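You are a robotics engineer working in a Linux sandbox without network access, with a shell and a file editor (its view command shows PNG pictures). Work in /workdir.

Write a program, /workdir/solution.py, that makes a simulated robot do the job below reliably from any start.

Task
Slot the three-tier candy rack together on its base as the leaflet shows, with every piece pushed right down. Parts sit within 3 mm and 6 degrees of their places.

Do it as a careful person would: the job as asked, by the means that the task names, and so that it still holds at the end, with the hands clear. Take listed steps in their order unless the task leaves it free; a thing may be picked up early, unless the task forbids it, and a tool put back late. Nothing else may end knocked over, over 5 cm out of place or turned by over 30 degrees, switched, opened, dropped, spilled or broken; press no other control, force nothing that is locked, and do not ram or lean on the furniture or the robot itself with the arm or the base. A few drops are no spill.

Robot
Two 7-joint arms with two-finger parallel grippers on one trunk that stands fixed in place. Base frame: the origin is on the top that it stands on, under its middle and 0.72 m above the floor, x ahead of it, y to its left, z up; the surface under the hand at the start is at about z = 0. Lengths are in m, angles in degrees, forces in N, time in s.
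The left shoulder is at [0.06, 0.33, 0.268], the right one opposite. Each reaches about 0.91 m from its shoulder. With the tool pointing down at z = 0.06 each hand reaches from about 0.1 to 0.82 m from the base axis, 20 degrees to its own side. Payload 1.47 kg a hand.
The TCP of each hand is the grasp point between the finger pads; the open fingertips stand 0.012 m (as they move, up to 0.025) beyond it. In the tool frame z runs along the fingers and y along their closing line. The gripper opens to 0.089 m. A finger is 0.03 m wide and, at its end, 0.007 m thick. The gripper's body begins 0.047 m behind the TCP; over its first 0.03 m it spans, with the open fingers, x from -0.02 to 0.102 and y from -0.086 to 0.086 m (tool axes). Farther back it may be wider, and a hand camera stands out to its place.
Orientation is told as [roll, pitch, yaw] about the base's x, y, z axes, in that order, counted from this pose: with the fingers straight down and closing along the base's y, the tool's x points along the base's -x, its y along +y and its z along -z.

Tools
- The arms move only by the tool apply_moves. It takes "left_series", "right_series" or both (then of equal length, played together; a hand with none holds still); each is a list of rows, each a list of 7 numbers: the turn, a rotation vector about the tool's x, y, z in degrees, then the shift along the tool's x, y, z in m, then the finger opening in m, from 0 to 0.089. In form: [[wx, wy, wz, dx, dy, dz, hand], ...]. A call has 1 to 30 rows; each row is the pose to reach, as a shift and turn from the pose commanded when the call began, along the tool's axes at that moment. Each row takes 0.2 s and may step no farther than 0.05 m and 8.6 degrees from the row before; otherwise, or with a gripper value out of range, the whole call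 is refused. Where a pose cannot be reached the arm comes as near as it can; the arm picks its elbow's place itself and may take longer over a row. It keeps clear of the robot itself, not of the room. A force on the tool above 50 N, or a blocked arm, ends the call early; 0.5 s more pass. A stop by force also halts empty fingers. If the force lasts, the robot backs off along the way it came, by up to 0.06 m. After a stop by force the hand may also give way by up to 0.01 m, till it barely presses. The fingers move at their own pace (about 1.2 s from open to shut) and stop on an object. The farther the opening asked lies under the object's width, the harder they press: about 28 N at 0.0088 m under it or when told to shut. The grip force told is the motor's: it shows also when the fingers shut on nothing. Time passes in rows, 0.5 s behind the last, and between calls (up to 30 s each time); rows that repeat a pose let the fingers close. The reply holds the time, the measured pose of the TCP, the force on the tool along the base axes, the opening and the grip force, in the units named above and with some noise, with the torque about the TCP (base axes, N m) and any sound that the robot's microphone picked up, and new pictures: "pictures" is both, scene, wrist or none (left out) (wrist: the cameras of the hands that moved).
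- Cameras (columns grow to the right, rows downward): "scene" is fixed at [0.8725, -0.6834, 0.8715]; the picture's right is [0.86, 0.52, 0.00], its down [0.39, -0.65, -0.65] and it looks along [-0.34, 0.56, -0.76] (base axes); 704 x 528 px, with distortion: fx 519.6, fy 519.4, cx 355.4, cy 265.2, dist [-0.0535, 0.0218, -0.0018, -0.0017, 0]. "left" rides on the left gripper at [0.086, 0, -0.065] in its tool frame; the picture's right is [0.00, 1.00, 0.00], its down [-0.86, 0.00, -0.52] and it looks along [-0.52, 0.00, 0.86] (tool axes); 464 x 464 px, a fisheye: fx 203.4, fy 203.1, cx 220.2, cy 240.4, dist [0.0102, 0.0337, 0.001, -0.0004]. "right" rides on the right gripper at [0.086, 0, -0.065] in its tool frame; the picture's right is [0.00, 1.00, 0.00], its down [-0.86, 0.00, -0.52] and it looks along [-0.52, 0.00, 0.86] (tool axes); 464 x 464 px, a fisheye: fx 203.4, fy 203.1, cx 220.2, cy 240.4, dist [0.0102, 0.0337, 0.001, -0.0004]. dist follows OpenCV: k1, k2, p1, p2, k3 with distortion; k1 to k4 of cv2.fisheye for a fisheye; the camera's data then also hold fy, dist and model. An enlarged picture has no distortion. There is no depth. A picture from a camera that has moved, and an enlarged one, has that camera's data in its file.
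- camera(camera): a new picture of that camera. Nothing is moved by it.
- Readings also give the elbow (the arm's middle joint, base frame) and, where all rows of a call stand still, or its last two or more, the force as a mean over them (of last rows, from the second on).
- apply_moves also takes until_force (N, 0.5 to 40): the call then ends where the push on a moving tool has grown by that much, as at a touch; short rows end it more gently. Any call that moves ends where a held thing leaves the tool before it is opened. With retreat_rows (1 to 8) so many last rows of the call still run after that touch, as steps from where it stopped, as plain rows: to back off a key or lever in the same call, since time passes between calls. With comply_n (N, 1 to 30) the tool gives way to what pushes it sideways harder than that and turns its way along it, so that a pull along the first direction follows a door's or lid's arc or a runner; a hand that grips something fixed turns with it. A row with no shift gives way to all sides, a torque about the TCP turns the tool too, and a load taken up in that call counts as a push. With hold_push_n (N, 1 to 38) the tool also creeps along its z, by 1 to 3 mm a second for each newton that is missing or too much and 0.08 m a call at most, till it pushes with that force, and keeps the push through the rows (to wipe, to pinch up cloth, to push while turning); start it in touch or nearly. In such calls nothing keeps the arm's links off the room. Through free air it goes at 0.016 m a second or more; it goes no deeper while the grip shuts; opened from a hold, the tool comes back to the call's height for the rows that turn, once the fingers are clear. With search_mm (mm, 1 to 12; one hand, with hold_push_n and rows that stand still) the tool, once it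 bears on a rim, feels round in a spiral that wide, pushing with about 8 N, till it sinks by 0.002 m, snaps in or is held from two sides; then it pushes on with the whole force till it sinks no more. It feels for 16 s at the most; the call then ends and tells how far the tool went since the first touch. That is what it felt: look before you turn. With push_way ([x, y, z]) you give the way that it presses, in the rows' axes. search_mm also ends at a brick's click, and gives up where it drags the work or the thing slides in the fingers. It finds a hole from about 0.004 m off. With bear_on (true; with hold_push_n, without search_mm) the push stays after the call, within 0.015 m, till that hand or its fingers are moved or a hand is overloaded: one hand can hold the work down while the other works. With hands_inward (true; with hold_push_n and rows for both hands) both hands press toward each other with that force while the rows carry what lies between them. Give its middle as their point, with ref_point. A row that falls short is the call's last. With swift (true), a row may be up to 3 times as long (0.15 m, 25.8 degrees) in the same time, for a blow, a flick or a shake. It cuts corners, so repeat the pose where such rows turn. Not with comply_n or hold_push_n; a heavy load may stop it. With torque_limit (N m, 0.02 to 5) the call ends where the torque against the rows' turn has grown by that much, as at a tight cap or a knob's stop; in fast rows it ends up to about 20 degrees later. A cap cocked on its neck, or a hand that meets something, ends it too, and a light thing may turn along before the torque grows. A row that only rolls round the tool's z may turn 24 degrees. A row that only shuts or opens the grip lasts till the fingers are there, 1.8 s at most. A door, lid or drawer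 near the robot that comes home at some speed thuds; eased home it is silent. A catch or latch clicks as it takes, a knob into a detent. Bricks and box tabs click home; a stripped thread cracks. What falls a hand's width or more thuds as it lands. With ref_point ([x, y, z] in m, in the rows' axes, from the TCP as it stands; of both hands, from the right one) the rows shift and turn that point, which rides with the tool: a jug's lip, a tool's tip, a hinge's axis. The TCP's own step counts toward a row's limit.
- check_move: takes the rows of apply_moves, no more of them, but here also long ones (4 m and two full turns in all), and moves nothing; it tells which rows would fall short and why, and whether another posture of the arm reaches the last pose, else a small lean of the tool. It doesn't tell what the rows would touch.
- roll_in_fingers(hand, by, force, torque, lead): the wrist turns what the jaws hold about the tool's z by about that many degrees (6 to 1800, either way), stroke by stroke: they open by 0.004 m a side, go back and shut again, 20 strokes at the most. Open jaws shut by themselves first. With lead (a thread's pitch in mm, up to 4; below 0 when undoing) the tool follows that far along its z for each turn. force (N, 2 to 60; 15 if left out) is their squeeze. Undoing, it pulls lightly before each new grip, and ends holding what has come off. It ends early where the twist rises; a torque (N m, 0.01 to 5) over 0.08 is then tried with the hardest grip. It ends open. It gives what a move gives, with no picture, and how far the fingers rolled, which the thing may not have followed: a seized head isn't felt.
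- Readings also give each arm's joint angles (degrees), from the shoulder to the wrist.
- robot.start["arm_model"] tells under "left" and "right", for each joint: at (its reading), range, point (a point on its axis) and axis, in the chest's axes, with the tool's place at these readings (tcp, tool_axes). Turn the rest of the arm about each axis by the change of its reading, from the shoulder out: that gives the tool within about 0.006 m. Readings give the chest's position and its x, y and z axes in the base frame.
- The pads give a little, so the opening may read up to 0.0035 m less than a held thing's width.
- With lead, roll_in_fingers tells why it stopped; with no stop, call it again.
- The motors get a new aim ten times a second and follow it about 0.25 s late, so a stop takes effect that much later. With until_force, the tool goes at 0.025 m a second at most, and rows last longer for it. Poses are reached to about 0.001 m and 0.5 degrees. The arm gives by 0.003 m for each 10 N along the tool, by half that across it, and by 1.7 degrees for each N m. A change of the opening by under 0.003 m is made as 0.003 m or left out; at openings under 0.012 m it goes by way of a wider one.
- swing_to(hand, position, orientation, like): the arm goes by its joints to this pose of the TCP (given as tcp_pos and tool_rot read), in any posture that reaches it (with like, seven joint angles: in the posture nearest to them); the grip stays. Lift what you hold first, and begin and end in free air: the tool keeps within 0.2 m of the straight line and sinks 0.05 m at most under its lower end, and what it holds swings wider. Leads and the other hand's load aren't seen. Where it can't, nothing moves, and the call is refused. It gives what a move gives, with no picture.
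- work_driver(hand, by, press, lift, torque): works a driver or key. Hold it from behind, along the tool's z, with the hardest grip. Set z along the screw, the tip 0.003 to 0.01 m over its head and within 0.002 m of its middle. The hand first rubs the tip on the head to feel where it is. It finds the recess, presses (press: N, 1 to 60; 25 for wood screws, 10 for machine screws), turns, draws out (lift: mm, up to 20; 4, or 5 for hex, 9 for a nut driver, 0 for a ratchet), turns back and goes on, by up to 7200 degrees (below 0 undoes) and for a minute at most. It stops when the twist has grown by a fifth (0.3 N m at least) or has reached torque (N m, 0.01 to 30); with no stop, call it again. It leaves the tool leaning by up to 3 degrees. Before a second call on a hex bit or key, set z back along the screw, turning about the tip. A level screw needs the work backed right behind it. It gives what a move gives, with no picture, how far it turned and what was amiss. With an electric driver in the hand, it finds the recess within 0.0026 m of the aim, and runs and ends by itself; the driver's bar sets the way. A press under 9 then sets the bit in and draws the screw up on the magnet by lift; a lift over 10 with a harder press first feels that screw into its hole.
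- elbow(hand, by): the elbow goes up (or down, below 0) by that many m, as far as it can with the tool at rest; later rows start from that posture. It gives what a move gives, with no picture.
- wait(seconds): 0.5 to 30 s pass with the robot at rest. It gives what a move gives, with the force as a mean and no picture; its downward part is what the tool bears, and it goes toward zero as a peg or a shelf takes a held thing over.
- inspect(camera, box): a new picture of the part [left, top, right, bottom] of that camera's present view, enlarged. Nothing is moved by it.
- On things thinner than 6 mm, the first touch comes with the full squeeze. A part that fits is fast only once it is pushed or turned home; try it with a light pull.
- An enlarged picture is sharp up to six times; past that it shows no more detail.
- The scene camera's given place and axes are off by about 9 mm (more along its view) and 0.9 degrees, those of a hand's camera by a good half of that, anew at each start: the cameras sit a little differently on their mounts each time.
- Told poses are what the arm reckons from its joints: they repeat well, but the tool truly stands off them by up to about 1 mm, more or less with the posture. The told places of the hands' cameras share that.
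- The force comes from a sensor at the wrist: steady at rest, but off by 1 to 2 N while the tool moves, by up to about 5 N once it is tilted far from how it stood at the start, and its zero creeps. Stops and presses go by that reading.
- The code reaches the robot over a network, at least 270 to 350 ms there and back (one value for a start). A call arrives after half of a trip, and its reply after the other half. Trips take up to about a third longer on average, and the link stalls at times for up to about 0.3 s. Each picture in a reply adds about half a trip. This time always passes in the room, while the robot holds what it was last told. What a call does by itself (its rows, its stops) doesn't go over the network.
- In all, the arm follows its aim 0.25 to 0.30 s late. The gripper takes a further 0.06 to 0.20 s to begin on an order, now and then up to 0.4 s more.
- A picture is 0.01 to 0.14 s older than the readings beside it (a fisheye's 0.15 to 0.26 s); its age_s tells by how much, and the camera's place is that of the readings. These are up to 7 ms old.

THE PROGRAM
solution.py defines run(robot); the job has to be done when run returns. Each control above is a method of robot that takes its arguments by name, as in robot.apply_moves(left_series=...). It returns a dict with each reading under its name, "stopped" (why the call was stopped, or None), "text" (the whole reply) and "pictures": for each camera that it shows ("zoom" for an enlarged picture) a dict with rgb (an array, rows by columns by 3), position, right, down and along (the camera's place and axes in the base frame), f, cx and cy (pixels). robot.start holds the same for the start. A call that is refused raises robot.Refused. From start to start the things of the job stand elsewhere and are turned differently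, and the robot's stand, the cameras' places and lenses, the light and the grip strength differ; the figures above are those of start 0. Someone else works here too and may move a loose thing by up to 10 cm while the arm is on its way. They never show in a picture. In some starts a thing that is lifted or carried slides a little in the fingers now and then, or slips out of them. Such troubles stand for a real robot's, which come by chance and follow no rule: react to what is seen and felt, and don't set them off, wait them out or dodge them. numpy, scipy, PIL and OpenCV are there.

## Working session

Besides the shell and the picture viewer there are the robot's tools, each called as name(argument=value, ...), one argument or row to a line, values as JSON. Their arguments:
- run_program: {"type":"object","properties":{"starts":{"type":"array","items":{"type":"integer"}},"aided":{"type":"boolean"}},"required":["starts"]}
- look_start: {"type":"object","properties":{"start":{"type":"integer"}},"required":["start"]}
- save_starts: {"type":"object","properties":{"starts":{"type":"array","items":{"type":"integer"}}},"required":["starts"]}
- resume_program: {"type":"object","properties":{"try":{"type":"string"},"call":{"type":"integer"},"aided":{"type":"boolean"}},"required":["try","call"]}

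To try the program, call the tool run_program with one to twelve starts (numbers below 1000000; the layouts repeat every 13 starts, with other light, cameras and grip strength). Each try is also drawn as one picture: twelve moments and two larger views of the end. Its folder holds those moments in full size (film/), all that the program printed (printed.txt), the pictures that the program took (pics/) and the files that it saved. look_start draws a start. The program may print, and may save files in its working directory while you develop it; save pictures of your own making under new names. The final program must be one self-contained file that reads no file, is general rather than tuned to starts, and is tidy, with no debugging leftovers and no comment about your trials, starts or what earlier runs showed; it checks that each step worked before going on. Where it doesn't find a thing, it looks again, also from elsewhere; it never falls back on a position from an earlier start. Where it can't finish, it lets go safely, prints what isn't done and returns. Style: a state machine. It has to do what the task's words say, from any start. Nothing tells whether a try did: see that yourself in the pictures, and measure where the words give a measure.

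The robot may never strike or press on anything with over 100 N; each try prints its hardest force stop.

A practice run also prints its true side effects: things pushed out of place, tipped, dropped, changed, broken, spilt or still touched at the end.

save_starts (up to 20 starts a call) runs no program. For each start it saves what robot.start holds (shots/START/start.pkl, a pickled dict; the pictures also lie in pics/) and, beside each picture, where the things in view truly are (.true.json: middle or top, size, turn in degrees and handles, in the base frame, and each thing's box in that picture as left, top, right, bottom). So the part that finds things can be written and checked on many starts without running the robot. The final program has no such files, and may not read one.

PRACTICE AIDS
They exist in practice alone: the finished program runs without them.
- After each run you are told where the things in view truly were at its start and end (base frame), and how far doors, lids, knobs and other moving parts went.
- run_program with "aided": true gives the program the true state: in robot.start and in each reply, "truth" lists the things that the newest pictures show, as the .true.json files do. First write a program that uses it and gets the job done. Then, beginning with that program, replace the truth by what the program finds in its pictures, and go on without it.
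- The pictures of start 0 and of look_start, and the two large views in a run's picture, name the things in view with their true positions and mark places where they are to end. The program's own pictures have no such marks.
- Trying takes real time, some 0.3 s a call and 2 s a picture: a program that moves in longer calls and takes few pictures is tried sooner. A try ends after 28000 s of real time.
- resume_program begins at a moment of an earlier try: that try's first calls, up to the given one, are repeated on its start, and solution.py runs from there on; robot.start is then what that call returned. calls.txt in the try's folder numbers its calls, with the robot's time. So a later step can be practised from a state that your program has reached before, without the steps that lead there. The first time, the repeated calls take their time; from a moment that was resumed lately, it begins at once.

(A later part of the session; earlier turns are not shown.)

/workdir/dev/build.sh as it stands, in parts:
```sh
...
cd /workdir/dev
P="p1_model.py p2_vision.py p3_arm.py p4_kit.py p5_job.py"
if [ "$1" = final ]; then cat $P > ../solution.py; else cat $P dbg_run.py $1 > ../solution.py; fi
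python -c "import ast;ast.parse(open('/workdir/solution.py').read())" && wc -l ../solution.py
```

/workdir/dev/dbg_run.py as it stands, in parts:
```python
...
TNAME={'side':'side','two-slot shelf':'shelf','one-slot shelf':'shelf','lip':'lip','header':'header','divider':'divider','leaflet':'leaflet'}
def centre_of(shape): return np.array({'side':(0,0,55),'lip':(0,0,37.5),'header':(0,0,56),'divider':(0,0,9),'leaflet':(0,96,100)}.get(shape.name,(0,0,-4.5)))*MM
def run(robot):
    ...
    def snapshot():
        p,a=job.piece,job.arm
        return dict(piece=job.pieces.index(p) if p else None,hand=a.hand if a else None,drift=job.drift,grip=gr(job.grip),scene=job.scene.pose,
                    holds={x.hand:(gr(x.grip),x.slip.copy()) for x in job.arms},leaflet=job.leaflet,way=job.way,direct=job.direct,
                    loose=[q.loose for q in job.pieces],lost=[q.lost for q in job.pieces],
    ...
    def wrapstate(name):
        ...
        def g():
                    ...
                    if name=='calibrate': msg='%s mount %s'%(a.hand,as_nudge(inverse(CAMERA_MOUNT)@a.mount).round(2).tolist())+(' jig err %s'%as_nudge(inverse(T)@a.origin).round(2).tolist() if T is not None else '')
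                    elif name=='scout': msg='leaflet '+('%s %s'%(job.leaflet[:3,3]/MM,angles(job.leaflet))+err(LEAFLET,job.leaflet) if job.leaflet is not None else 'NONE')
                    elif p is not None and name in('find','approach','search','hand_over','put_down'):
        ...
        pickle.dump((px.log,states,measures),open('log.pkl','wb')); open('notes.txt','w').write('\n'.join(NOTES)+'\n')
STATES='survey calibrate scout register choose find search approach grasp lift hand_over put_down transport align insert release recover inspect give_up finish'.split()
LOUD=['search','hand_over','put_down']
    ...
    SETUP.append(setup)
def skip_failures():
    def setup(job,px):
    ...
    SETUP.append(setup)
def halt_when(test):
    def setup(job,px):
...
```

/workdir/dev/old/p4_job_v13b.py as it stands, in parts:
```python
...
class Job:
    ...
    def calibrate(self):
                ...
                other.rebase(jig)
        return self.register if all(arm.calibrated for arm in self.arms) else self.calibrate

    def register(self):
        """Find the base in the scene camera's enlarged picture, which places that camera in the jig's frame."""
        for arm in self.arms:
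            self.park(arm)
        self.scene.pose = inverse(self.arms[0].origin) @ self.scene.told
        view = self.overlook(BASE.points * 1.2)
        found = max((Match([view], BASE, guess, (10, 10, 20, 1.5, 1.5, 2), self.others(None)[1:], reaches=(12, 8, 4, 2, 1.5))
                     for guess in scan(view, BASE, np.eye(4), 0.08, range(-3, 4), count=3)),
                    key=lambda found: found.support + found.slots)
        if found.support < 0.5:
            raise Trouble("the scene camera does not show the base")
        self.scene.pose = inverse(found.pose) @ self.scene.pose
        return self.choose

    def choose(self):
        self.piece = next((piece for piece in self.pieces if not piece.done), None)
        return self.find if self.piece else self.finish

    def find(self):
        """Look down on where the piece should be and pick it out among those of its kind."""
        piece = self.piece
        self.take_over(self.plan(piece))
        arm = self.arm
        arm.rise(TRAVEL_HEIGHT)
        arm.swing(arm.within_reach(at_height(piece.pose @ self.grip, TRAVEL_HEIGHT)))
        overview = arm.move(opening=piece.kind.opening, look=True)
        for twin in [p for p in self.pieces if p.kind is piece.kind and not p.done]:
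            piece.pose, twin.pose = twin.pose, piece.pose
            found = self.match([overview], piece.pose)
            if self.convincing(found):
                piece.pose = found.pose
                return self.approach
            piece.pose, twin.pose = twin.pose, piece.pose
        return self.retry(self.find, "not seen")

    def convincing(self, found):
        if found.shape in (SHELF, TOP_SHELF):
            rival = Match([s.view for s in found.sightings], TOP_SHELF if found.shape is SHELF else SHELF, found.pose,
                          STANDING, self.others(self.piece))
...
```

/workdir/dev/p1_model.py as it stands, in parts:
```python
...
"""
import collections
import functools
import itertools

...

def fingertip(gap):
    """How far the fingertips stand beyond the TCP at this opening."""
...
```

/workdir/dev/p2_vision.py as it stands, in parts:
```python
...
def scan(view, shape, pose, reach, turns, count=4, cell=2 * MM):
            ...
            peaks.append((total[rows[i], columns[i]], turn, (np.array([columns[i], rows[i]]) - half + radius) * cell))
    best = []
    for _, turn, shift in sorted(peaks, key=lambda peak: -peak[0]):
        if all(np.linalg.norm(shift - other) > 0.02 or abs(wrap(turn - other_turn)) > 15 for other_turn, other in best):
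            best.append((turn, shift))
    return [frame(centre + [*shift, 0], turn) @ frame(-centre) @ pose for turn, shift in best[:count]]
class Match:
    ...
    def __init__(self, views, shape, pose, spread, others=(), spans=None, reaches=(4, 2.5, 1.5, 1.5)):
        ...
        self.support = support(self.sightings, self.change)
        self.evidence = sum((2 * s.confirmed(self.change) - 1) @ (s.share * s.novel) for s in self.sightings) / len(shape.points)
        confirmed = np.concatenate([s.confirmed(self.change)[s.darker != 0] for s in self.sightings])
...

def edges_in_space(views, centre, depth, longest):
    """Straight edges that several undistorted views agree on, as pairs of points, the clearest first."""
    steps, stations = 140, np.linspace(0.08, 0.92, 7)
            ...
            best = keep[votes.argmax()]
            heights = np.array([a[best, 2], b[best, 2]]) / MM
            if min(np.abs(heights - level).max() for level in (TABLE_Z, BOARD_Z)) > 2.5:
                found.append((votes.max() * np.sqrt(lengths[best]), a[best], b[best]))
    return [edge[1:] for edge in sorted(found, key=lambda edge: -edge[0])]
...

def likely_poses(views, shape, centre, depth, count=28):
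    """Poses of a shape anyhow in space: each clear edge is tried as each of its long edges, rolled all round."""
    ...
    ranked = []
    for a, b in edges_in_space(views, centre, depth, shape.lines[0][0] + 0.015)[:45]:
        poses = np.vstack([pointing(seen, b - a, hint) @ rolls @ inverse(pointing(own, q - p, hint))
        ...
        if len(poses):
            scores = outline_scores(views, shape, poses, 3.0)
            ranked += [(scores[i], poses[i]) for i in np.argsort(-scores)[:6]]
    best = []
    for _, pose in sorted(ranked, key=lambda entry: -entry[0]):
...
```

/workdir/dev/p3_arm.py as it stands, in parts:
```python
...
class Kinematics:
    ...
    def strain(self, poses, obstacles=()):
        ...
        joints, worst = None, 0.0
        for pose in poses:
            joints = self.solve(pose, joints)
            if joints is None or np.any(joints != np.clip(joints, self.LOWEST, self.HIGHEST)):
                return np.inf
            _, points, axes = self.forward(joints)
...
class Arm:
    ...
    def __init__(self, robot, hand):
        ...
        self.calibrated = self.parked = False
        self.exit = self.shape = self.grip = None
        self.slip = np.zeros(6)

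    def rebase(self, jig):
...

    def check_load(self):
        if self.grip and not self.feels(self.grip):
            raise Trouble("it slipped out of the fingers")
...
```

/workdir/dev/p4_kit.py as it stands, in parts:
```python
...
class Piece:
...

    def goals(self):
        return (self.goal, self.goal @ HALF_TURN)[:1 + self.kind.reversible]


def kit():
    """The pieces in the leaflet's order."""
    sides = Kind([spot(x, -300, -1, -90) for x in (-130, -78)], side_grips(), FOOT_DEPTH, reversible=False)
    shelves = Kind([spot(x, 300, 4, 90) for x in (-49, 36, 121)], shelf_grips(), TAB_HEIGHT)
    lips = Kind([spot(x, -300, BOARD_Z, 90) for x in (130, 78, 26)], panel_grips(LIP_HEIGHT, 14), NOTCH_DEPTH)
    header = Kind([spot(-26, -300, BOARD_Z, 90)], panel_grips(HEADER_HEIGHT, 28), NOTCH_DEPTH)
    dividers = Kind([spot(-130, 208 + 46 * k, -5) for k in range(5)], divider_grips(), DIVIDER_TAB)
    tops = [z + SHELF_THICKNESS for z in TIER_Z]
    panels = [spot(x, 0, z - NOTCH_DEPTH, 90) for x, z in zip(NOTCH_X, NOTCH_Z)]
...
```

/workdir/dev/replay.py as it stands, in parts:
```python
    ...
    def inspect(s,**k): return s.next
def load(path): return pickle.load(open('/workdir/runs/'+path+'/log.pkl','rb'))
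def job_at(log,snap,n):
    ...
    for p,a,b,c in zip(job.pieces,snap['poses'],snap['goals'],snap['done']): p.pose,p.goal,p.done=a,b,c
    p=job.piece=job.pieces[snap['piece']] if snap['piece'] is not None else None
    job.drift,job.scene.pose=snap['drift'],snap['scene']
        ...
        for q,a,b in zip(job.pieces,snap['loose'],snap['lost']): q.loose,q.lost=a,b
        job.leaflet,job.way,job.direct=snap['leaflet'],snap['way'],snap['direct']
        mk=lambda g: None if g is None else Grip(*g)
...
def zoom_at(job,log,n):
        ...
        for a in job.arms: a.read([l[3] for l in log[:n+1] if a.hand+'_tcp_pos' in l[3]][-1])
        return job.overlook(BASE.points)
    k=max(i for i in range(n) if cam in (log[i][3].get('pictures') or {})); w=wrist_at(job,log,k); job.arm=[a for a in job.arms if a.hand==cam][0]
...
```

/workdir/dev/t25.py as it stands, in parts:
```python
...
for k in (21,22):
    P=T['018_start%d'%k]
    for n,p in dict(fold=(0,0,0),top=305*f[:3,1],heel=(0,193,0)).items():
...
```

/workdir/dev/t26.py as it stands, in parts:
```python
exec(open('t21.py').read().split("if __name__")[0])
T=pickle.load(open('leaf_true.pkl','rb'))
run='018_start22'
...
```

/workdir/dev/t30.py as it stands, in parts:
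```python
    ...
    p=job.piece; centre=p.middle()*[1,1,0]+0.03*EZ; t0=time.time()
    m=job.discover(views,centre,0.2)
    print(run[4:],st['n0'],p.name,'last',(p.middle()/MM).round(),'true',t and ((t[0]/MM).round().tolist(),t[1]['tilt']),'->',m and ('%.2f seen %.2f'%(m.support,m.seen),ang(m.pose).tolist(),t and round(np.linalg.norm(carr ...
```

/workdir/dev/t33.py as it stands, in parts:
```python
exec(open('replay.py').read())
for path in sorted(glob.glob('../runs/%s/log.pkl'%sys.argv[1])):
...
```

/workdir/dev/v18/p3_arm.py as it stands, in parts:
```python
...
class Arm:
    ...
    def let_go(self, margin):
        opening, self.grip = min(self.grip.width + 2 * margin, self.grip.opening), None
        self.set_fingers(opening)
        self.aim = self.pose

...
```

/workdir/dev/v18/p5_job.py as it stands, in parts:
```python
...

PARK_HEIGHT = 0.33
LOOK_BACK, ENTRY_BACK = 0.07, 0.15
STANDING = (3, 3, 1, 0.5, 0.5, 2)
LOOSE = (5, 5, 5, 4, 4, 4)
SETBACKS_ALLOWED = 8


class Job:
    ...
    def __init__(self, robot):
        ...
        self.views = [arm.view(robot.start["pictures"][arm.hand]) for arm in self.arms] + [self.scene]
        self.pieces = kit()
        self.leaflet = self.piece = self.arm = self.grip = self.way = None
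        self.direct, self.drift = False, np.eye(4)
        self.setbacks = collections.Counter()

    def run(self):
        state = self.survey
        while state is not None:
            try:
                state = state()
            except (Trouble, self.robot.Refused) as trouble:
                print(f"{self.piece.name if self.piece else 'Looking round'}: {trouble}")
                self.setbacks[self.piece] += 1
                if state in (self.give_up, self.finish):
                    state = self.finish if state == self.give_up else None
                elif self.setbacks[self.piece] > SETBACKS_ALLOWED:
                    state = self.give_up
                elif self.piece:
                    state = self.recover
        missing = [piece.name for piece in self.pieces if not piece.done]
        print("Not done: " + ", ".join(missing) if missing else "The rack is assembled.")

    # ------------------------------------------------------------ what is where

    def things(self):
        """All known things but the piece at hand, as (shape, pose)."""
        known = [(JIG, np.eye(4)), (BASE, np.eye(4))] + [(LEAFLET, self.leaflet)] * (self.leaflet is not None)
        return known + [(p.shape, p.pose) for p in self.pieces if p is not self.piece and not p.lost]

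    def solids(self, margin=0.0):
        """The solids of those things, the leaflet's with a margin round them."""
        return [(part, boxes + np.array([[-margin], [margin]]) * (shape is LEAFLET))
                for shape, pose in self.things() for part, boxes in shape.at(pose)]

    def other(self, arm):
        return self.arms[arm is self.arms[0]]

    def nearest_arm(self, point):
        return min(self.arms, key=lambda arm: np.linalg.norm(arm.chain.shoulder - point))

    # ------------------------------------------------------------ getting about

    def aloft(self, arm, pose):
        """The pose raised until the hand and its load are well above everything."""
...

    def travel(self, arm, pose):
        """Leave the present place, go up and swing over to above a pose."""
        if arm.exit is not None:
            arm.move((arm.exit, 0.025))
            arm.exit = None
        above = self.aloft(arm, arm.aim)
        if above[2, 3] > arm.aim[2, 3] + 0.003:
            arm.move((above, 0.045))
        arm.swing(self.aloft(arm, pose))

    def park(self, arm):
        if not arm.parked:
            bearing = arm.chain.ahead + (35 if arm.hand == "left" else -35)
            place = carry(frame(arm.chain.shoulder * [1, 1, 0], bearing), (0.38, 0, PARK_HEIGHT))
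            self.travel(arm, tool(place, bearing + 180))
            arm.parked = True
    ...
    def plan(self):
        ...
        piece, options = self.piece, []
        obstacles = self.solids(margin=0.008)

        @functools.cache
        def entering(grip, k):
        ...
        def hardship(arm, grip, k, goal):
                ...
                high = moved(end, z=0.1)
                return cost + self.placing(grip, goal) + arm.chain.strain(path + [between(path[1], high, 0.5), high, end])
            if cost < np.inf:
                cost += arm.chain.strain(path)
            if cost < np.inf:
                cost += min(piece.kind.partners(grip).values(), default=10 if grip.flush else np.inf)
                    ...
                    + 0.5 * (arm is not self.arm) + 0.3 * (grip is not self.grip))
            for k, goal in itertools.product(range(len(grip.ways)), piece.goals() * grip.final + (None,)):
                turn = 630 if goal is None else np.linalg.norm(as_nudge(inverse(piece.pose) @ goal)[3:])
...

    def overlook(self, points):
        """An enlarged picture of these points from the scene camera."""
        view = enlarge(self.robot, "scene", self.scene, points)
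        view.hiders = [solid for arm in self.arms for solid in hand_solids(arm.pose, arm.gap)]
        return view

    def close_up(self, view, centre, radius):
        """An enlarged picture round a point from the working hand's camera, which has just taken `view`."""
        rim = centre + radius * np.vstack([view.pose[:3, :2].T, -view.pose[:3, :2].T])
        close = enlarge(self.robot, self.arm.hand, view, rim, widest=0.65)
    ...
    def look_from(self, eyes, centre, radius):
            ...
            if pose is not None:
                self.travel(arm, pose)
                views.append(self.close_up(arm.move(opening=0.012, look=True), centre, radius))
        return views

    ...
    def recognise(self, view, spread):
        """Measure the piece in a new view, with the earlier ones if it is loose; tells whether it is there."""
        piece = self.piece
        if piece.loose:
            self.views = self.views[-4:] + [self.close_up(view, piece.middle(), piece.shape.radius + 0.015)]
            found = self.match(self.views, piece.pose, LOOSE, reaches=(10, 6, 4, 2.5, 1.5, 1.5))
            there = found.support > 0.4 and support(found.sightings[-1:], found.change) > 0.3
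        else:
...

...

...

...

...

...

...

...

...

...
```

```bash
cd /workdir/dev && python - <<'E'
from ed import sub
sub('p3_arm.py','''        self.grip = None
        self.set_fingers(min(self.gap + 2 * MM + 2 * margin, 0.089))
''','''        opening, self.grip = min(self.grip.width + 2 * margin, self.grip.opening), None
        self.set_fingers(opening)
''')
sub('p3_arm.py','''    def check_load(self):
        if self.grip and not self.feels(self.grip):''','''    def check_load(self):
        if self.grip and not self.feels(self.grip):''')
f='p5_job.py'
s=open(f).read()
def cut(a,b,new):
    global s
    i=s.index(a); j=s.index(b,i); s=s[:i]+new+s[j:]
def rep(a,b):
    global s
    assert a in s,a; s=s.replace(a,b,1)
cut("        self.pieces = kit()","    def other(self, arm)",'''        self.pieces = kit()
        self.leaflet = Piece("leaflet", Kind([], leaflet_grips(), 0, reversible=False), LEAFLET, None)
        self.leaflet.lost = self.leaflet.loose = True
        self.leaflet_home = self.piece = self.arm = self.grip = self.way = None
        self.direct, self.drift = False, np.eye(4)
        self.setbacks = collections.Counter()

    def run(self):
        state = self.survey
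        while state is not None:
            try:
                state = state()
            except (Trouble, self.robot.Refused) as trouble:
                print(f"{self.piece.name if self.piece else 'Looking round'}: {trouble}")
                self.setbacks[self.piece] += 1
                if self.setbacks[self.piece] > SETBACKS_ALLOWED + 2:
                    state = None if state == self.finish else self.finish
                elif self.piece:
                    state = self.recover
        missing = [piece.name for piece in self.pieces if not piece.done]
        missing += ["putting the leaflet back"] * self.leaflet_astray()
        print("Not done: " + ", ".join(missing) if missing else "The rack is assembled.")

    # ------------------------------------------------------------ what is where

    def things(self):
        """All known things but the one at hand, as (shape, pose)."""
        return [(JIG, np.eye(4)), (BASE, np.eye(4))] + [(p.shape, p.pose) for p in self.pieces + [self.leaflet]
                                                        if p is not self.piece and not p.lost]

    def solids(self, margin=0.0):
        """The solids of those things, the leaflet's with a margin round them."""
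        return [(part, boxes + np.array([[-margin], [margin]]) * (shape is LEAFLET))
                for shape, pose in self.things() for part, boxes in shape.at(pose)]

    def leaflet_astray(self):
        if self.leaflet_home is None:
            return False
        change = as_nudge(inverse(self.leaflet_home) @ self.leaflet.pose)
        return bool(np.linalg.norm(change[:3]) > 30 or np.linalg.norm(change[3:]) > 12)

''')
cut("    def aloft(self, arm, pose)","    def park(self, arm)",'''    def travel(self, arm, pose):
        """Leave the present place, go up until well above everything near the way, and swing over to above a pose."""
        if arm.exit is not None:
            arm.move((arm.exit, 0.025))
            arm.exit = None
        points = carry(self.leaflet.pose, LEAFLET.points) if self.leaflet.pose is not None else np.zeros((0, 3))
        near = cKDTree(np.linspace(arm.aim[:2, 3], pose[:2, 3], 20)).query(points[:, :2])[0] < 0.2
        floor = 0.06 + points[near, 2].max(initial=0.25 if self.leaflet.lost else RACK_HEIGHT)
        start, end = (arm.within_reach(moved(p, z=max(0.0, floor - corners_of(arm.solids(p))[:, 2].min())))
                      for p in (arm.aim, pose))
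        if start[2, 3] > arm.aim[2, 3] + 0.003:
            arm.move((start, 0.045))
        arm.swing(end)

''')
rep("PARK_HEIGHT = 0.33\n","RACK_HEIGHT, PARK_HEIGHT = 0.2, 0.33\n")
rep('''            for pose in poses:
                if worst < np.inf:
                    worst = max(worst, tightness(clearance(hand_solids(pose, grip.opening), obstacles)))
''','''            for step, pose in enumerate(poses):
                if worst < np.inf:
                    around = obstacles + piece.solids() * (step > 3)
                    worst = max(worst, tightness(clearance(hand_solids(pose, grip.opening), around)))
''')
rep('''                return cost + self.placing(grip, goal) + arm.chain.strain(path + [between(path[1], high, 0.5), high, end])
            if cost < np.inf:
                cost += arm.chain.strain(path)
''','''                cost += self.placing(grip, goal) + arm.chain.strain(path + [between(path[1], high, 0.5), high, end])
            if cost < np.inf:
                cost += arm.chain.strain(path, obstacles)
''')
rep('''            if cost < np.inf:
                cost += min(piece.kind.partners''','''            if cost < np.inf and goal is None:
                cost += min(piece.kind.partners''')
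rep('''                cost += self.placing(grip, goal) + arm.chain.strain(path + [between(path[1], high, 0.5), high, end])
            if cost < np.inf:
                cost += arm.chain.strain(path, obstacles)
''','''                path += [between(path[1], high, 0.5), high, end]
                cost += self.placing(grip, goal)
            if cost < np.inf:
                cost += arm.chain.strain(path, obstacles)
''')
rep("piece.goals() * grip.final + (None,)):","piece.goals() * grip.final + by_hand_over):")
rep('''        obstacles = self.solids(margin=0.008)

        @functools.cache''','''        obstacles, by_hand_over = self.solids(margin=0.008), (None,) * (piece is not self.leaflet)

        @functools.cache''')
cut("    def overlook(self, points)","    def close_up(",'''    def overlook(self, points):
        """An enlarged picture of these points from the scene camera, in a list that is empty if it is of no use."""
        if self.scene is None:
            return []
        view = enlarge(self.robot, "scene", self.scene, points)
        view.hiders = [solid for arm in self.arms for solid in hand_solids(arm.pose, arm.gap)]
        return [view]

''')
rep('''                self.travel(arm, pose)
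                views.append(self.close_up(arm.move(opening=0.012, look=True), centre, radius))
''','''                with contextlib.suppress(Trouble):
                    self.travel(arm, pose)
                    views.append(self.close_up(arm.move(opening=0.012, look=True), centre, radius))
''')
cut("    def discover(self","    def measure(self",'''    def discover(self, views, shape, centre, radius, guesses):
        """Matches of a shape with the edges that the known things don't explain, the best first."""
        if len(views) < 3:
            return []
        for view in views:
            view.ignore(self.things())
        matches = [Match(views, shape, guess, (8, 8, 8, 4, 4, 4), self.solids(), reaches=(9, 6, 4, 2.5, 1.5))
                   for guess in likely_poses(views, shape, centre, radius) + guesses]
        return sorted((m for m in matches if m.support > 0.6 and m.evidence > 0.3), key=lambda m: -m.evidence)

''')
rep('''        scene = self.overlook(carry(pose, shape.points))
''','')
rep('''        held = [Sighting(wrist, shape, lambda x: inverse(arm.mount) @ nudge(x[:6]) @ grip, others),
                Sighting(scene, shape, lambda x: inverse(scene.pose) @ wrist.tool @ nudge(x[6:]) @ nudge(x[:6]) @ grip, others)]
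''','''        held = [Sighting(wrist, shape, lambda x: inverse(arm.mount) @ nudge(x[:6]) @ grip, others)]
        for scene in self.overlook(carry(pose, shape.points)):
            held += [Sighting(scene, shape, lambda x: inverse(scene.pose) @ wrist.tool @ nudge(x[6:]) @ nudge(x[:6]) @ grip, others)]
''')
rep('''        piece.lost = found.support < 0.35
        piece.done = not piece.lost and np.abs(as_nudge(inverse(piece.goal) @ found.pose)).max() < 2.5
        piece.pose, piece.loose, self.views = piece.goal if piece.done else found.pose, not piece.done, []
        if not piece.done:
''','''        piece.pose, piece.lost, self.views = found.pose, found.support < 0.35, []
        if not piece.settle():
''')
cut("    def touch_down(self)","    # ------------------------------------------------------------ states: getting",'''    def touch_down(self):
        """Lower what the working hand holds until it bears, and let go of it there."""
        arm, piece = self.arm, self.piece
        depth = corners_of(arm.solids(arm.aim))[:, 2].min() - TABLE_Z * MM
        hold, arm.grip = arm.hold, None
        arm.move((moved(arm.aim, z=-depth - 0.005), 0.004), until_force=4)
        piece.pose, piece.loose, self.views = arm.pose @ hold, True, []
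        arm.set_fingers(min(arm.gap + 0.018, 0.089))
        arm.aim = arm.pose
        arm.exit = advanced(arm.aim, -LOOK_BACK)

''')
cut("        return self.scout if all(","    def find(self)",'''        return self.register if all(arm.calibrated for arm in self.arms) else self.calibrate

    def register(self):
        """Find the base in the scene camera's enlarged picture, which places that camera in the jig's frame."""
        for arm in self.arms:
            self.park(arm)
        self.scene.pose = inverse(self.arms[0].origin) @ self.scene.told
        views, stock = self.overlook(BASE.points * 1.2), [solid for piece in self.pieces for solid in piece.solids()]
        guesses = [Match(views, BASE_SLOTS, guess, (10, 10, 20, 1, 1, 2), stock, reaches=(12, 8, 4, 2)).pose
                   for guess in scan(views[0], BASE, np.eye(4), 0.08, range(-3, 4), count=3)]
        found = max((Match(views, BASE, guess, (10, 10, 20, 1.5, 1.5, 2), stock, reaches=(4, 3, 2, 1.5, 1.5))
                     for guess in guesses), key=lambda found: found.support + found.slots)
        self.scene.pose = inverse(found.pose) @ self.scene.pose
        if min(found.support, found.slots) < 0.92:
            print("The scene camera does not show the base clearly; going on with the hands' cameras alone.")
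            self.scene = None
        return self.scout

    def scout(self):
        """Find the leaflet, which stands by the dividers and may lie or lean over them."""
        leaflet, known = self.leaflet, [self.leaflet.pose] * (self.leaflet_home is not None)
        centre = leaflet.middle() if known else np.array([-0.25, 0.38, 0.1])
        self.work_with(self.nearest_arm(centre))
        self.views = self.look_from(LEAFLET_LOOKOUTS, centre, 0.35)
        matches = self.discover(self.views, LEAFLET, centre, 0.3, known)
        matches += [Match(self.views, LEAFLET, m.pose @ flip, LOOSE, self.solids()) for m in matches[:1]
                    for flip in (HALF_TURN, POINTING_DOWN, HALF_TURN @ POINTING_DOWN)]
        matches = [m for m in matches if all(np.trace(m.pose[:3, :3].T @ pose[:3, :3]) > 1 for pose in known)]
        leaflet.lost = not matches
        if matches:
            leaflet.pose = max(matches, key=lambda m: m.evidence).pose
            self.leaflet_home = self.leaflet_home if known else leaflet.pose
        return self.choose

    # ------------------------------------------------------------ states: one piece

    def choose(self):
        """Go on with the next piece. A leaflet that lies over the board is moved off it first, and back at the end."""
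        leaflet = self.leaflet
        self.piece = next((piece for piece in self.pieces if not piece.done), None)
        if self.piece and self.setbacks[self.piece] > SETBACKS_ALLOWED:
            self.piece = None
        if not leaflet.lost and self.setbacks[leaflet] <= SETBACKS_ALLOWED:
            overhang = corners_of(leaflet.solids())[:, 0].max() + BOARD_X * MM
            if overhang > 0.01 if self.piece else self.leaflet_astray():
                leaflet.goal = moved(leaflet.pose, x=-overhang - 0.04) if self.piece else self.leaflet_home
                self.piece = leaflet
        return self.find if self.piece else self.inspect

''')
cut("        if self.piece.lost:\n            return self.search\n        arm = self.plan()","            change = as_nudge",'''        piece = self.piece
        look_again = self.scout if piece is self.leaflet else self.search
        if piece.lost:
            return look_again
        arm = self.plan()
        for _ in range(4):
            self.work_with(arm)
            if not self.identify(self.come_in()):
                piece.lost = True
                self.setbacks[piece] += 1
                return look_again
            if piece is not self.leaflet and piece.settle():
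                return self.choose
            arm = self.plan()
''')
cut("            found = self.discover(views, centre + 0.03","        self.setbacks[piece] += SETBACKS_ALLOWED // 2",'''            for found in self.discover(views, piece.shape, centre + 0.03 * EZ, 0.2, piece.kind.stock + [piece.goal]):
                piece.found_at(found.pose)
                piece.settle()
                self.views = views
                return self.choose
''')
rep('''            return self.transport
        return self.lift
''','''            return self.transport
        return self.shift if piece is self.leaflet else self.lift

    def shift(self):
        """Raise the leaflet a little, carry it to its goal and set it down; then see where it has come to rest."""
        arm = self.arm
        end = self.leaflet.goal @ inverse(arm.hold)
        height = max(arm.aim[2, 3], end[2, 3]) + 0.035
        arm.move((at_height(arm.aim, height), 0.005), (at_height(end, height), 0.005), until_force=15)
        self.touch_down()
        self.setbacks[self.leaflet] += 1
        return self.scout
''')
rep("self.examine([view, self.overlook(carry(piece.goal, piece.shape.points))])","self.examine([view] + self.overlook(carry(piece.goal, piece.shape.points)))")
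cut("    def recover(self)","def run(robot)",'''    def recover(self):
        """Go on from what the hands feel: with the piece if one of them still holds it well, else by finding it anew."""
        piece, reply = self.piece, self.robot.wait(seconds=1)
        for arm in self.arms:
            arm.read(reply)
            arm.aim = arm.pose
            if arm.grip and not arm.pinches():
                piece.pose, piece.lost, piece.loose, arm.grip = arm.pose @ arm.hold, True, True, None
        holder = next((arm for arm in self.arms if arm.grip), None)
        if holder is not self.arm and not piece.lost:
            piece.spurned[self.grip] += 1
            self.direct = False
        if holder is None:
            return self.choose
        piece.lost = False
        self.work_with(holder)
        if holder.feels(holder.grip) and piece is not self.leaflet and self.setbacks[piece] <= SETBACKS_ALLOWED:
            return self.lift
        self.touch_down()
        return self.choose

    # ------------------------------------------------------------ states: the end

    def inspect(self):
        """Look the rack over once more."""
        views = self.look_round(0.08 * EZ, 0.17, count=3)
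        self.park(self.arm)
        views += self.overlook(np.vstack([carry(p.goal, p.shape.points) for p in self.pieces]))
        for self.piece in [piece for piece in self.pieces if piece.done]:
            self.examine(views)
        return self.finish

    def finish(self):
        """Leave with empty hands."""
        for self.arm in self.arms:
            if self.arm.grip:
                self.touch_down()
            self.park(self.arm)


''')
rep("SETBACKS_ALLOWED = 8\n","SETBACKS_ALLOWED = 8\nLEAFLET_LOOKOUTS = ((-0.14, 0.02, 0.37), (-0.12, 0.12, 0.5), (0.1, 0.05, 0.5), (0.1, 0.05, 0.37))\n")
open(f,'w').write(s)
sub('p1_model.py','import collections\n','import collections\nimport contextlib\n')
sub('p4_kit.py','''    def goals(self):
        return (self.goal, self.goal @ HALF_TURN)[:1 + self.kind.reversible]
''','''    def goals(self):
        return (self.goal, self.goal @ HALF_TURN)[:1 + self.kind.reversible]

    def settle(self):
        """Tick the piece off if it has just been seen in its place; tells whether that is so."""
        goal = min(self.goals(), key=lambda goal: np.abs(as_nudge(inverse(goal) @ self.pose)).max())
        was_done, self.done = self.done, not self.lost and np.abs(as_nudge(inverse(goal) @ self.pose)).max() < 2.5
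        self.loose = not self.done and (self.loose or was_done)
        if self.done:
            self.pose = self.goal = goal
        return self.done
''')
# debug wrapper and replay
sub('dbg_run.py',"leaflet=job.leaflet,way","leaf=(job.leaflet.pose,job.leaflet.lost,job.leaflet.goal,job.leaflet_home),way")
sub('dbg_run.py',"piece=job.pieces.index(p) if p else None","piece=(job.pieces+[job.leaflet]).index(p) if p else None")
sub('dbg_run.py',"scene=job.scene.pose,","scene=job.scene and job.scene.pose,")
sub('dbg_run.py',"(job.leaflet[:3,3]/MM,angles(job.leaflet))+err(LEAFLET,job.leaflet) if job.leaflet is not None else 'NONE')","(job.leaflet.pose[:3,3]/MM,angles(job.leaflet.pose))+err(LEAFLET,job.leaflet.pose) if not job.leaflet.lost else 'NONE')")
sub('dbg_run.py',"'leaflet':(0,96,100)","'leaflet':(0,17.6,9.9)")
sub('dbg_run.py',"recover inspect give_up finish","recover shift drag inspect finish")
s=open('dbg_run.py').read(); a=s.index('def skip_failures'); b=s.index('def halt_when'); open('dbg_run.py','w').write(s[:a]+s[b:])
sub('replay.py',"job.pieces[snap['piece']]","(job.pieces+[job.leaflet])[snap['piece']]")
sub('replay.py',"job.leaflet,job.way,job.direct=snap['leaflet'],snap['way'],snap['direct']","""job.way,job.direct=snap['way'],snap['direct']
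        if 'leaf' in snap: job.leaflet.pose,job.leaflet.lost,job.leaflet.goal,job.leaflet_home=snap['leaf']
        elif snap['leaflet'] is not None and abs(snap['leaflet'][1,3])<0.7: job.leaflet.pose,job.leaflet.lost=snap['leaflet']@OLD2NEW,False""")
sub('replay.py',"def load(path)","OLD2NEW=frame(roll=60.3-90)@frame((0,0.0015,0.1525))\ndef load(path)")
sub('replay.py',"return job.overlook(BASE.points)","return job.overlook(BASE.points)[0]")
E
cat > t22.py <<'E'
exec(open('replay.py').read())
T=pickle.load(open('leaf_true.pkl','rb'))
for k in range(15,27):
    run='018_start%d'%k; log,states,ms=load(run)
    st=[s for s in states if s['name']=='scout'][-1]
    job=job_at(log,st['before'],st['n0']-1)
    views=[zoom_at(job,log,n) for n in range(st['n0'],st['n1']) if log[n][0]=='inspect']
    job.look_from=lambda *a:views; job.work_with=lambda a:None; t0=time.time()
    job.scout(); L=job.leaflet
    print(k,L.lost or as_nudge(inverse(T[run]@OLD2NEW)@L.pose).round(1),'t %.0f'%(time.time()-t0),job.choose().__name__,job.piece.name,end=' ')
    m=Match(views,LEAFLET,L.pose,LOOSE,job.solids()); print('sup %.2f ev %.2f'%(m.support,m.evidence))
    if job.piece is L:
        a=job.plan(); s=L.pose@job.grip.pose; print('    ',a.hand,L.kind.grips.index(job.grip),(job.grip.pose[:3,3]/MM).round(),'at',(s[:3,3]/MM).round(),'z',s[:3,2],'x',s[:3,0],a.chain.solve(s).round(),(L.goal-L.pose)[:3,3])
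E
python t22.py
```

```text
15 [ 0.1 -0.2 -0.1  0.1 -0.   0.1] t 13 find left side sup 0.81 ev 0.69
16 [ 0.1 -0.3  0.   0.3 -0.   0.1] t 7 find left side sup 0.90 ev 0.57
17 [ 0.  -0.7 -0.   0.4 -0.   0.1] t 8 find left side sup 0.87 ev 0.48
18 [ 0.1 -1.4 -0.2 -0.5  0.  -0.1] t 12 find left side sup 0.87 ev 0.70
19 [ 0.2 -0.3 -0.1  0.3 -0.   0.2] t 11 find left side sup 0.81 ev 0.53
20 [ 0.2 -0.1 -0.1  0.1  0.   0.1] t 16 find left side sup 0.86 ev 0.73
21 [-0.  -0.2 -0.1  0.1  0.   0. ] t 14 find leaflet sup 0.94 ev 0.71
     left 64 [212.   0.  60.] at [-456.  292.   54.] z [0.96 0.29 0.  ] x [ 0.25 -0.83 -0.5 ] [-76.  33.   0. 140.  77.  92.  67.] [-0.18  0.    0.  ]
22 [-0.5 -1.4 -1.5  0.2 -0.1 -0.2] t 14 find leaflet sup 0.91 ev 1.05
     left 44 [160.   0. 154.] at [-87. 306. 236.] z [-0.49  0.54 -0.68] x [0.11 0.82 0.56] [ 22.  30.   0.  79. -44.  90.  77.] [-0.2  0.   0. ]
23 [ 0.1 -0.3 -0.2  0.3 -0.   0.1] t 8 find left side sup 0.94 ev 0.61
24 [  -1.9  126.8  -72.4    0.4  -90.  -154.9] t 11 find left side sup 0.76 ev 0.51
25 [ 0.2 -0.1 -0.4  0.2 -0.1  0. ] t 8 find left side sup 0.95 ev 0.62
26 [ 0.2 -0.3 -0.3  0.3 -0.   0.1] t 8 find left side sup 0.89 ev 0.57
```

```bash
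cd /workdir/dev && python - <<'E'
from ed import sub
sub('p2_vision.py',"sum((2 * s.confirmed(self.change) - 1) @ (s.share * s.novel)","sum((3 * s.confirmed(self.change) - 2) @ (s.share * s.novel)")
sub('p5_job.py',"if m.support > 0.6 and m.evidence > 0.3)","if m.evidence > 0.15)")
sub('t30.py',"m=job.discover(views,centre,0.2)","ms=job.discover(views,p.shape,centre,0.2,p.kind.stock+[p.goal]); m=ms[0] if ms else None; rival=[x for x in ms if misfit(p.shape,x.pose,m.pose)>0.004]")
sub('t30.py',"('%.2f seen %.2f'%(m.support,m.seen),","('%.2f ev %.2f rival %.2f'%(m.support,m.evidence,rival[0].evidence if rival else 0),")
sub('t30.py',"            views=[zoom_at","            if run=='018_start15' and p.name=='divider 1': job.pieces[8].pose=job.pieces[8].kind.stock[0]; job.pieces[8].lost=False\n            views=[zoom_at")
s=open('t30.py').read()
s+='''    if m:
        p.found_at(m.pose)
        if p.settle(): print('      settled'); continue
        t0=time.time()
        try: a=job.plan(); print('      plan',a.hand,p.kind.grips.index(job.grip),'w%d'%(job.grip.width/MM),job.direct,'t %.0f'%(time.time()-t0))
        except Trouble as e: print('      ',e,'t %.0f'%(time.time()-t0))
'''
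open('t30.py','w').write(s)
E
(python t22.py | cut -c1-110 > /tmp/a.txt &) ; python t30.py '018_*' | sed 's/np.float64//'; sleep 5; cat /tmp/a.txt
```

```text
start15 220 divider 1 last [ 65. -33. 169.] true ([70.0, -49.0, 71.0], 81) -> None
start16 134 lip 1 last [ 95.   0. 172.] true ([171.0, -76.0, -15.0], 108) -> ('0.88 ev 1.95 rival 0.00', [-109.0, -0.0, -90.0], (1.5))
       no hand can get at it t 1
start17 101 shelf 2 last [ -0.   0. 119.] true ([1.0, 0.0, 82.0], 0) -> ('0.77 ev 0.50 rival 0.00', [-1.0, -0.0, -90.0], (2.6))
      settled
start18 80 shelf 1 last [  7. 150. 168.] true ([-27.0, 246.0, -3.0], 4) -> ('1.00 ev 4.22 rival 0.73', [0.0, -4.0, -91.0], (0.7))
      plan left 97 w55 False t 2
start19 136 lip 1 last [ 95.  -0. 172.] true ([96.0, -2.0, 46.0], 4) -> ('0.93 ev 1.12 rival 0.45', [-3.0, 3.0, -91.0], (1.0))
      plan right 2 w6 True t 0
start20 127 shelf 1 last [ 62.   0. 169.] true ([47.0, 41.0, 53.0], 24) -> ('0.96 ev 2.71 rival 0.00', [-1.0, 25.0, -88.0], (1.2))
      plan right 4 w55 True t 0
start23 97 shelf 2 last [  0.  -1. 168.] true ([1.0, -0.0, 104.0], 0) -> ('0.94 ev 1.14 rival 0.00', [0.0, 0.0, 91.0], (0.6))
      plan right 4 w55 True t 0
start23 259 divider 2 last [-129.  255.  154.] true ([-130.0, 254.0, 4.0], 0) -> ('0.78 ev 0.70 rival 0.56', [-1.0, -1.0, 0.0], (1.2))
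      plan left 7 w6 True t 0
start24 98 shelf 1 last [ 62.   0. 169.] true ([45.0, 42.0, 54.0], 25) -> ('0.86 ev 1.89 rival 0.00', [3.0, -25.0, 87.0], (1.1))
      plan right 5 w55 True t 0
start24 149 shelf 2 last [ 89. 237. 155.] true ([112.0, 296.0, -1.0], 0) -> ('1.00 ev 4.81 rival 0.00', [-0.0, -0.0, -91.0], (2.2))
      plan left 76 w55 True t 1
start24 236 lip 2 last [ 33.  -0. 146.] true ([28.0, -3.0, 95.0], 7) -> ('0.94 ev 1.11 rival 0.40', [7.0, -0.0, -90.0], (1.4))
      plan right 2 w6 True t 0
start24 305 header last [-95.  -0. 175.] true ([-94.0, 6.0, 144.0], 6) -> ('0.89 ev 0.51 rival 0.00', [1.0, 6.0, 89.0], (0.5))
      plan left 2 w6 True t 0
start25 40 left side last [-40. -23. 219.] true ([-99.0, -144.0, 88.0], 28) -> ('0.87 ev 1.26 rival 0.00', [14.0, -25.0, -62.0], (0.8))
      plan right 9 w9 True t 0
start26 116 shelf 3 last [-53.  30. 163.] true ([-12.0, 184.0, 53.0], 32) -> ('0.96 ev 1.48 rival 0.00', [-1.0, -32.0, -93.0], (1.6))
      plan left 4 w55 True t 0
start26 168 lip 1 last [ 96.  -0. 106.] true ([93.0, -1.0, 38.0], 0) -> ('0.96 ev 1.00 rival 0.00', [0.0, 0.0, 90.0], (0.8))
      settled
15 [ 0.1 -0.2 -0.1  0.1 -0.   0.1] t 15 find left side sup 0.81 ev 0.48
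16 [ 0.1 -0.3  0.   0.3 -0.   0.1] t 9 find left side sup 0.90 ev 0.50
17 [ 0.  -0.7 -0.   0.4 -0.   0.1] t 8 find left side sup 0.87 ev 0.40
18 [ 0.1 -1.4 -0.2 -0.5  0.  -0.1] t 14 find left side sup 0.87 ev 0.58
19 [ 0.2 -0.3 -0.1  0.3 -0.   0.2] t 13 find left side sup 0.81 ev 0.37
20 [ 0.2 -0.1 -0.1  0.1  0.   0.1] t 15 find left side sup 0.86 ev 0.58
21 [-0.  -0.2 -0.1  0.1  0.   0. ] t 13 find leaflet sup 0.94 ev 0.65
     left 64 [212.   0.  60.] at [-456.  292.   54.] z [0.96 0.29 0.  ] x [ 0.25 -0.83 -0.5 ] [-76.  33.   0. 
22 [-0.5 -1.4 -1.5  0.2 -0.1 -0.2] t 12 find leaflet sup 0.91 ev 0.93
     left 44 [160.   0. 154.] at [-87. 306. 236.] z [-0.49  0.54 -0.68] x [0.11 0.82 0.56] [ 22.  30.   0.  79
23 [ 0.1 -0.3 -0.2  0.3 -0.   0.1] t 7 find left side sup 0.94 ev 0.57
24 [ 0.1 -0.3 -0.1  0.1  0.   0.1] t 10 find left side sup 0.81 ev 0.35
25 [ 0.2 -0.1 -0.4  0.2 -0.1  0. ] t 8 find left side sup 0.95 ev 0.58
26 [ 0.2 -0.3 -0.3  0.3 -0.   0.1] t 8 find left side sup 0.89 ev 0.50
```

```bash
cd /workdir/dev && python - <<'E'
from ed import sub
sub('p2_vision.py','''    best = []
    for _, pose in sorted(ranked, key=lambda entry: -entry[0]):
        if len(best) < count and all(misfit(shape, pose, other) > 2 * MM for other in best):
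''','''    if not ranked:
        return []
    poses, middle, dice = np.array(ranked), frame(shape.middle), np.random.default_rng(0)
    for blur, size in ((3.0, 2.0), (3.0, 1.5), (1.5, 1.0), (1.5, 0.7)):
        steps = dice.normal(size=(40, 6)) * np.repeat([size, size * MM / shape.radius / DEG], 3)
        trials = poses[:, None] @ np.array([middle @ nudge(step) @ inverse(middle) for step in [np.zeros(6), *steps]])
        scores = outline_scores(views, shape, trials.reshape(-1, 4, 4), blur).reshape(len(poses), -1)
        poses = trials[np.arange(len(poses)), scores.argmax(1)]
    best = []
    for pose in poses[np.argsort(-scores.max(1))]:
        if len(best) < count and all(misfit(shape, pose, other) > 2 * MM for other in best):
''')
sub('p2_vision.py','''            scores = outline_scores(views, shape, poses, 3.0)
            ranked += [(scores[i], poses[i]) for i in np.argsort(-scores)[:6]]
''','''            ranked += list(poses[np.argsort(-outline_scores(views, shape, poses, 3.0))[:5]])
''')
sub('p2_vision.py','+ 0.015)[:45]:','+ 0.015)[:60]:')
E
cat > t32.py <<'E'
exec(open('t30.py').read().split("if __name__")[0])
for pat in sys.argv[1:]:
  for run,st,job,views,t in cases(pat):
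    p=job.piece; centre=p.middle()*[1,1,0]+0.03*EZ
    for v in views: v.ignore(job.things())
    t0=time.time(); G=likely_poses(views,p.shape,centre,0.2,count=60); print(run,p.name,'%.1f'%(time.time()-t0)); k=0
    for i,g in enumerate(G):
        d=np.linalg.norm(carry(g,centre_of(p.shape))-t[0])/MM
        if (d<12 and k<3) or i<3:
            m=job.match(views,g,LOOSE,reaches=(8,5,3,2,1.5)); k+=d<12
            print('  ',i,'sc %.1f d %.0f'%(outline_scores(views,p.shape,g[None],1.5)[0],d),(g[:3,3]/MM).round(),ang(g),'-> d %.1f sup %.2f seen %.2f ev %.2f'%(np.linalg.norm(carry(m.pose,centre_of(p.shape))-t[0])/MM,m.support,m.seen,m.evidence))
E
python t32.py 018_start15 018_start25 018_start23
```

```text
018_start15 divider 1 7.3
   0 sc 81.7 d 149 [92. 95. 34.] [-8.  4. 89.] -> d 149.3 sup 0.61 seen 0.15 ev -0.00
   1 sc 79.4 d 121 [92. 68. 34.] [-9. -9. 91.] -> d 120.6 sup 0.60 seen 0.20 ev 0.10
   2 sc 79.1 d 148 [92. 94. 31.] [-7.  4. 88.] -> d 144.9 sup 0.57 seen 0.32 ev -0.02
   9 sc 78.0 d 1 [ 66. -57.  70.] [ 74.  16. 149.] -> d 1.2 sup 0.85 seen 0.58 ev 0.53
   21 sc 73.8 d 2 [ 67. -56.  67.] [-74. -16. -30.] -> d 1.2 sup 0.85 seen 0.58 ev 0.52
018_start25 left side 9.3
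   0 sc 43.9 d 1 [ -78. -158.   40.] [ 13. -24. -62.] -> d 0.8 sup 0.87 seen 0.65 ev 1.26
   1 sc 35.6 d 4 [ -76. -155.   44.] [ 16. -24. -62.] -> d 0.8 sup 0.87 seen 0.65 ev 1.26
   2 sc 33.3 d 4 [ -78. -159.   44.] [ 13. -26. -62.] -> d 0.8 sup 0.87 seen 0.65 ev 1.26
018_start23 shelf 2 8.8
   0 sc 131.3 d 1 [  1.  -1. 109.] [-0. -0. 92.] -> d 0.6 sup 0.94 seen 0.85 ev 1.14
   1 sc 123.4 d 2 [  1.  -0. 107.] [ -6.   1. -88.] -> d 0.6 sup 0.94 seen 0.85 ev 1.14
   2 sc 112.9 d 1 [  1.   0. 109.] [ -6.  -2. -88.] -> d 0.6 sup 0.94 seen 0.85 ev 1.14
018_start23 divider 2 4.9
   0 sc 109.7 d 146 [-230.  156.   34.] [-19.   8.  84.] -> d 144.7 sup 0.53 seen 0.52 ev -0.86
   1 sc 107.8 d 145 [-229.  158.   37.] [ 20.  -5. -98.] -> d 144.8 sup 0.53 seen 0.53 ev -0.85
   2 sc 101.2 d 148 [-239.  346.   23.] [ 4. 40. 84.] -> d 147.9 sup 0.73 seen 0.23 ev 0.18
   55 sc 92.7 d 5 [-131.  254.   -7.] [-1. 27. -1.] -> d 3.4 sup 0.66 seen 0.47 ev 0.12
```

```bash
cd /workdir/dev && python - <<'E'
from ed import sub
sub('p1_model.py','''def fingertip(gap):''','''def distances(points, solids):
    """How far each point is from the nearest of the solids."""
    gaps = [np.abs(carry(inverse(pose), points) - boxes.mean(1)[:, None]) - np.diff(boxes, axis=1) / 2 for pose, boxes in solids]
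    return np.linalg.norm(np.maximum(np.vstack(gaps), 0), axis=2).min(0)


def fingertip(gap):''')
sub('p2_vision.py','''def edges_in_space(views, centre, depth, longest):
    """Straight edges that several undistorted views agree on, as pairs of points, the clearest first."""''','''def edges_in_space(views, centre, depth, longest, known):
    """Straight edges off the known solids that several undistorted views agree on, the clearest first."""''')
sub('p2_vision.py','''            heights = np.array([a[best, 2], b[best, 2]]) / MM
            if min(np.abs(heights - level).max() for level in (TABLE_Z, BOARD_Z)) > 2.5:
''','''            if distances(np.linspace(a[best], b[best], 3), known).max() > 2.5 * MM:
''')
sub('p2_vision.py','def likely_poses(views, shape, centre, depth, count=28):','def likely_poses(views, shape, centre, depth, known, count=28):')
sub('p2_vision.py','shape.lines[0][0] + 0.015)[:60]','shape.lines[0][0] + 0.015, known)[:60]')
sub('p2_vision.py','''        if len(best) < count and all(misfit(shape, pose, other) > 2 * MM for other in best):
''','''        if (len(best) < count and np.mean(distances(carry(pose, shape.points[::8]), known) < MM) < 0.55
                and all(misfit(shape, pose, other) > 2 * MM for other in best)):
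''')
sub('p5_job.py','likely_poses(views, shape, centre, radius) +','likely_poses(views, shape, centre, radius, self.solids()) +')
sub('t32.py','centre,0.2,count=60','centre,0.2,job.solids(),count=60')
sub('t30.py',"            views=[zoom_at","            job.leaflet.pose,job.leaflet.lost=pickle.load(open('leaf_true.pkl','rb'))[run]@OLD2NEW if run<'019' else job.leaflet.pose,False\n            views=[zoom_at")
E
python t32.py 018_start15 018_start23
```

```text
018_start15 divider 1 7.6
   0 sc 78.9 d 219 [  72. -256.  -15.] [ 25. -26. 166.] -> d 222.0 sup 0.48 seen 0.38 ev -0.58
   1 sc 78.5 d 218 [  90. -249.    1.] [150.  30. -20.] -> d 219.5 sup 0.47 seen 0.43 ev -0.74
   2 sc 78.4 d 224 [  84. -254.   -5.] [-153.  -25.  160.] -> d 225.0 sup 0.53 seen 0.39 ev -0.41
   4 sc 78.0 d 1 [ 66. -57.  70.] [ 74.  16. 149.] -> d 1.2 sup 0.85 seen 0.58 ev 0.53
   11 sc 74.1 d 2 [ 67. -56.  67.] [-73. -14. -30.] -> d 1.2 sup 0.85 seen 0.58 ev 0.52
018_start23 shelf 2 9.9
   0 sc 131.3 d 1 [  1.  -1. 109.] [-0. -0. 92.] -> d 0.6 sup 0.94 seen 0.85 ev 1.14
   1 sc 123.4 d 2 [  1.  -0. 107.] [ -6.   1. -88.] -> d 0.6 sup 0.94 seen 0.85 ev 1.14
   2 sc 112.9 d 1 [  1.   0. 109.] [ -6.  -2. -88.] -> d 0.6 sup 0.94 seen 0.85 ev 1.14
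018_start23 divider 2 5.4
   0 sc 110.7 d 145 [-231.  158.   35.] [-14.   6.  81.] -> d 145.0 sup 0.54 seen 0.52 ev -0.78
   1 sc 109.7 d 146 [-230.  156.   34.] [-19.   8.  84.] -> d 144.8 sup 0.52 seen 0.52 ev -0.93
   2 sc 108.7 d 145 [-230.  159.   39.] [-14.   6.  82.] -> d 145.5 sup 0.41 seen 0.55 ev -1.74
   39 sc 92.7 d 5 [-131.  254.   -7.] [-1. 27. -1.] -> d 3.4 sup 0.66 seen 0.47 ev 0.12
   43 sc 92.1 d 7 [-130.  253.  -10.] [-2. 25. -3.] -> d 3.4 sup 0.68 seen 0.48 ev 0.13
   51 sc 89.1 d 1 [-126.  253.   -3.] [   6.   32. -179.] -> d 1.3 sup 0.56 seen 0.48 ev -0.22
```

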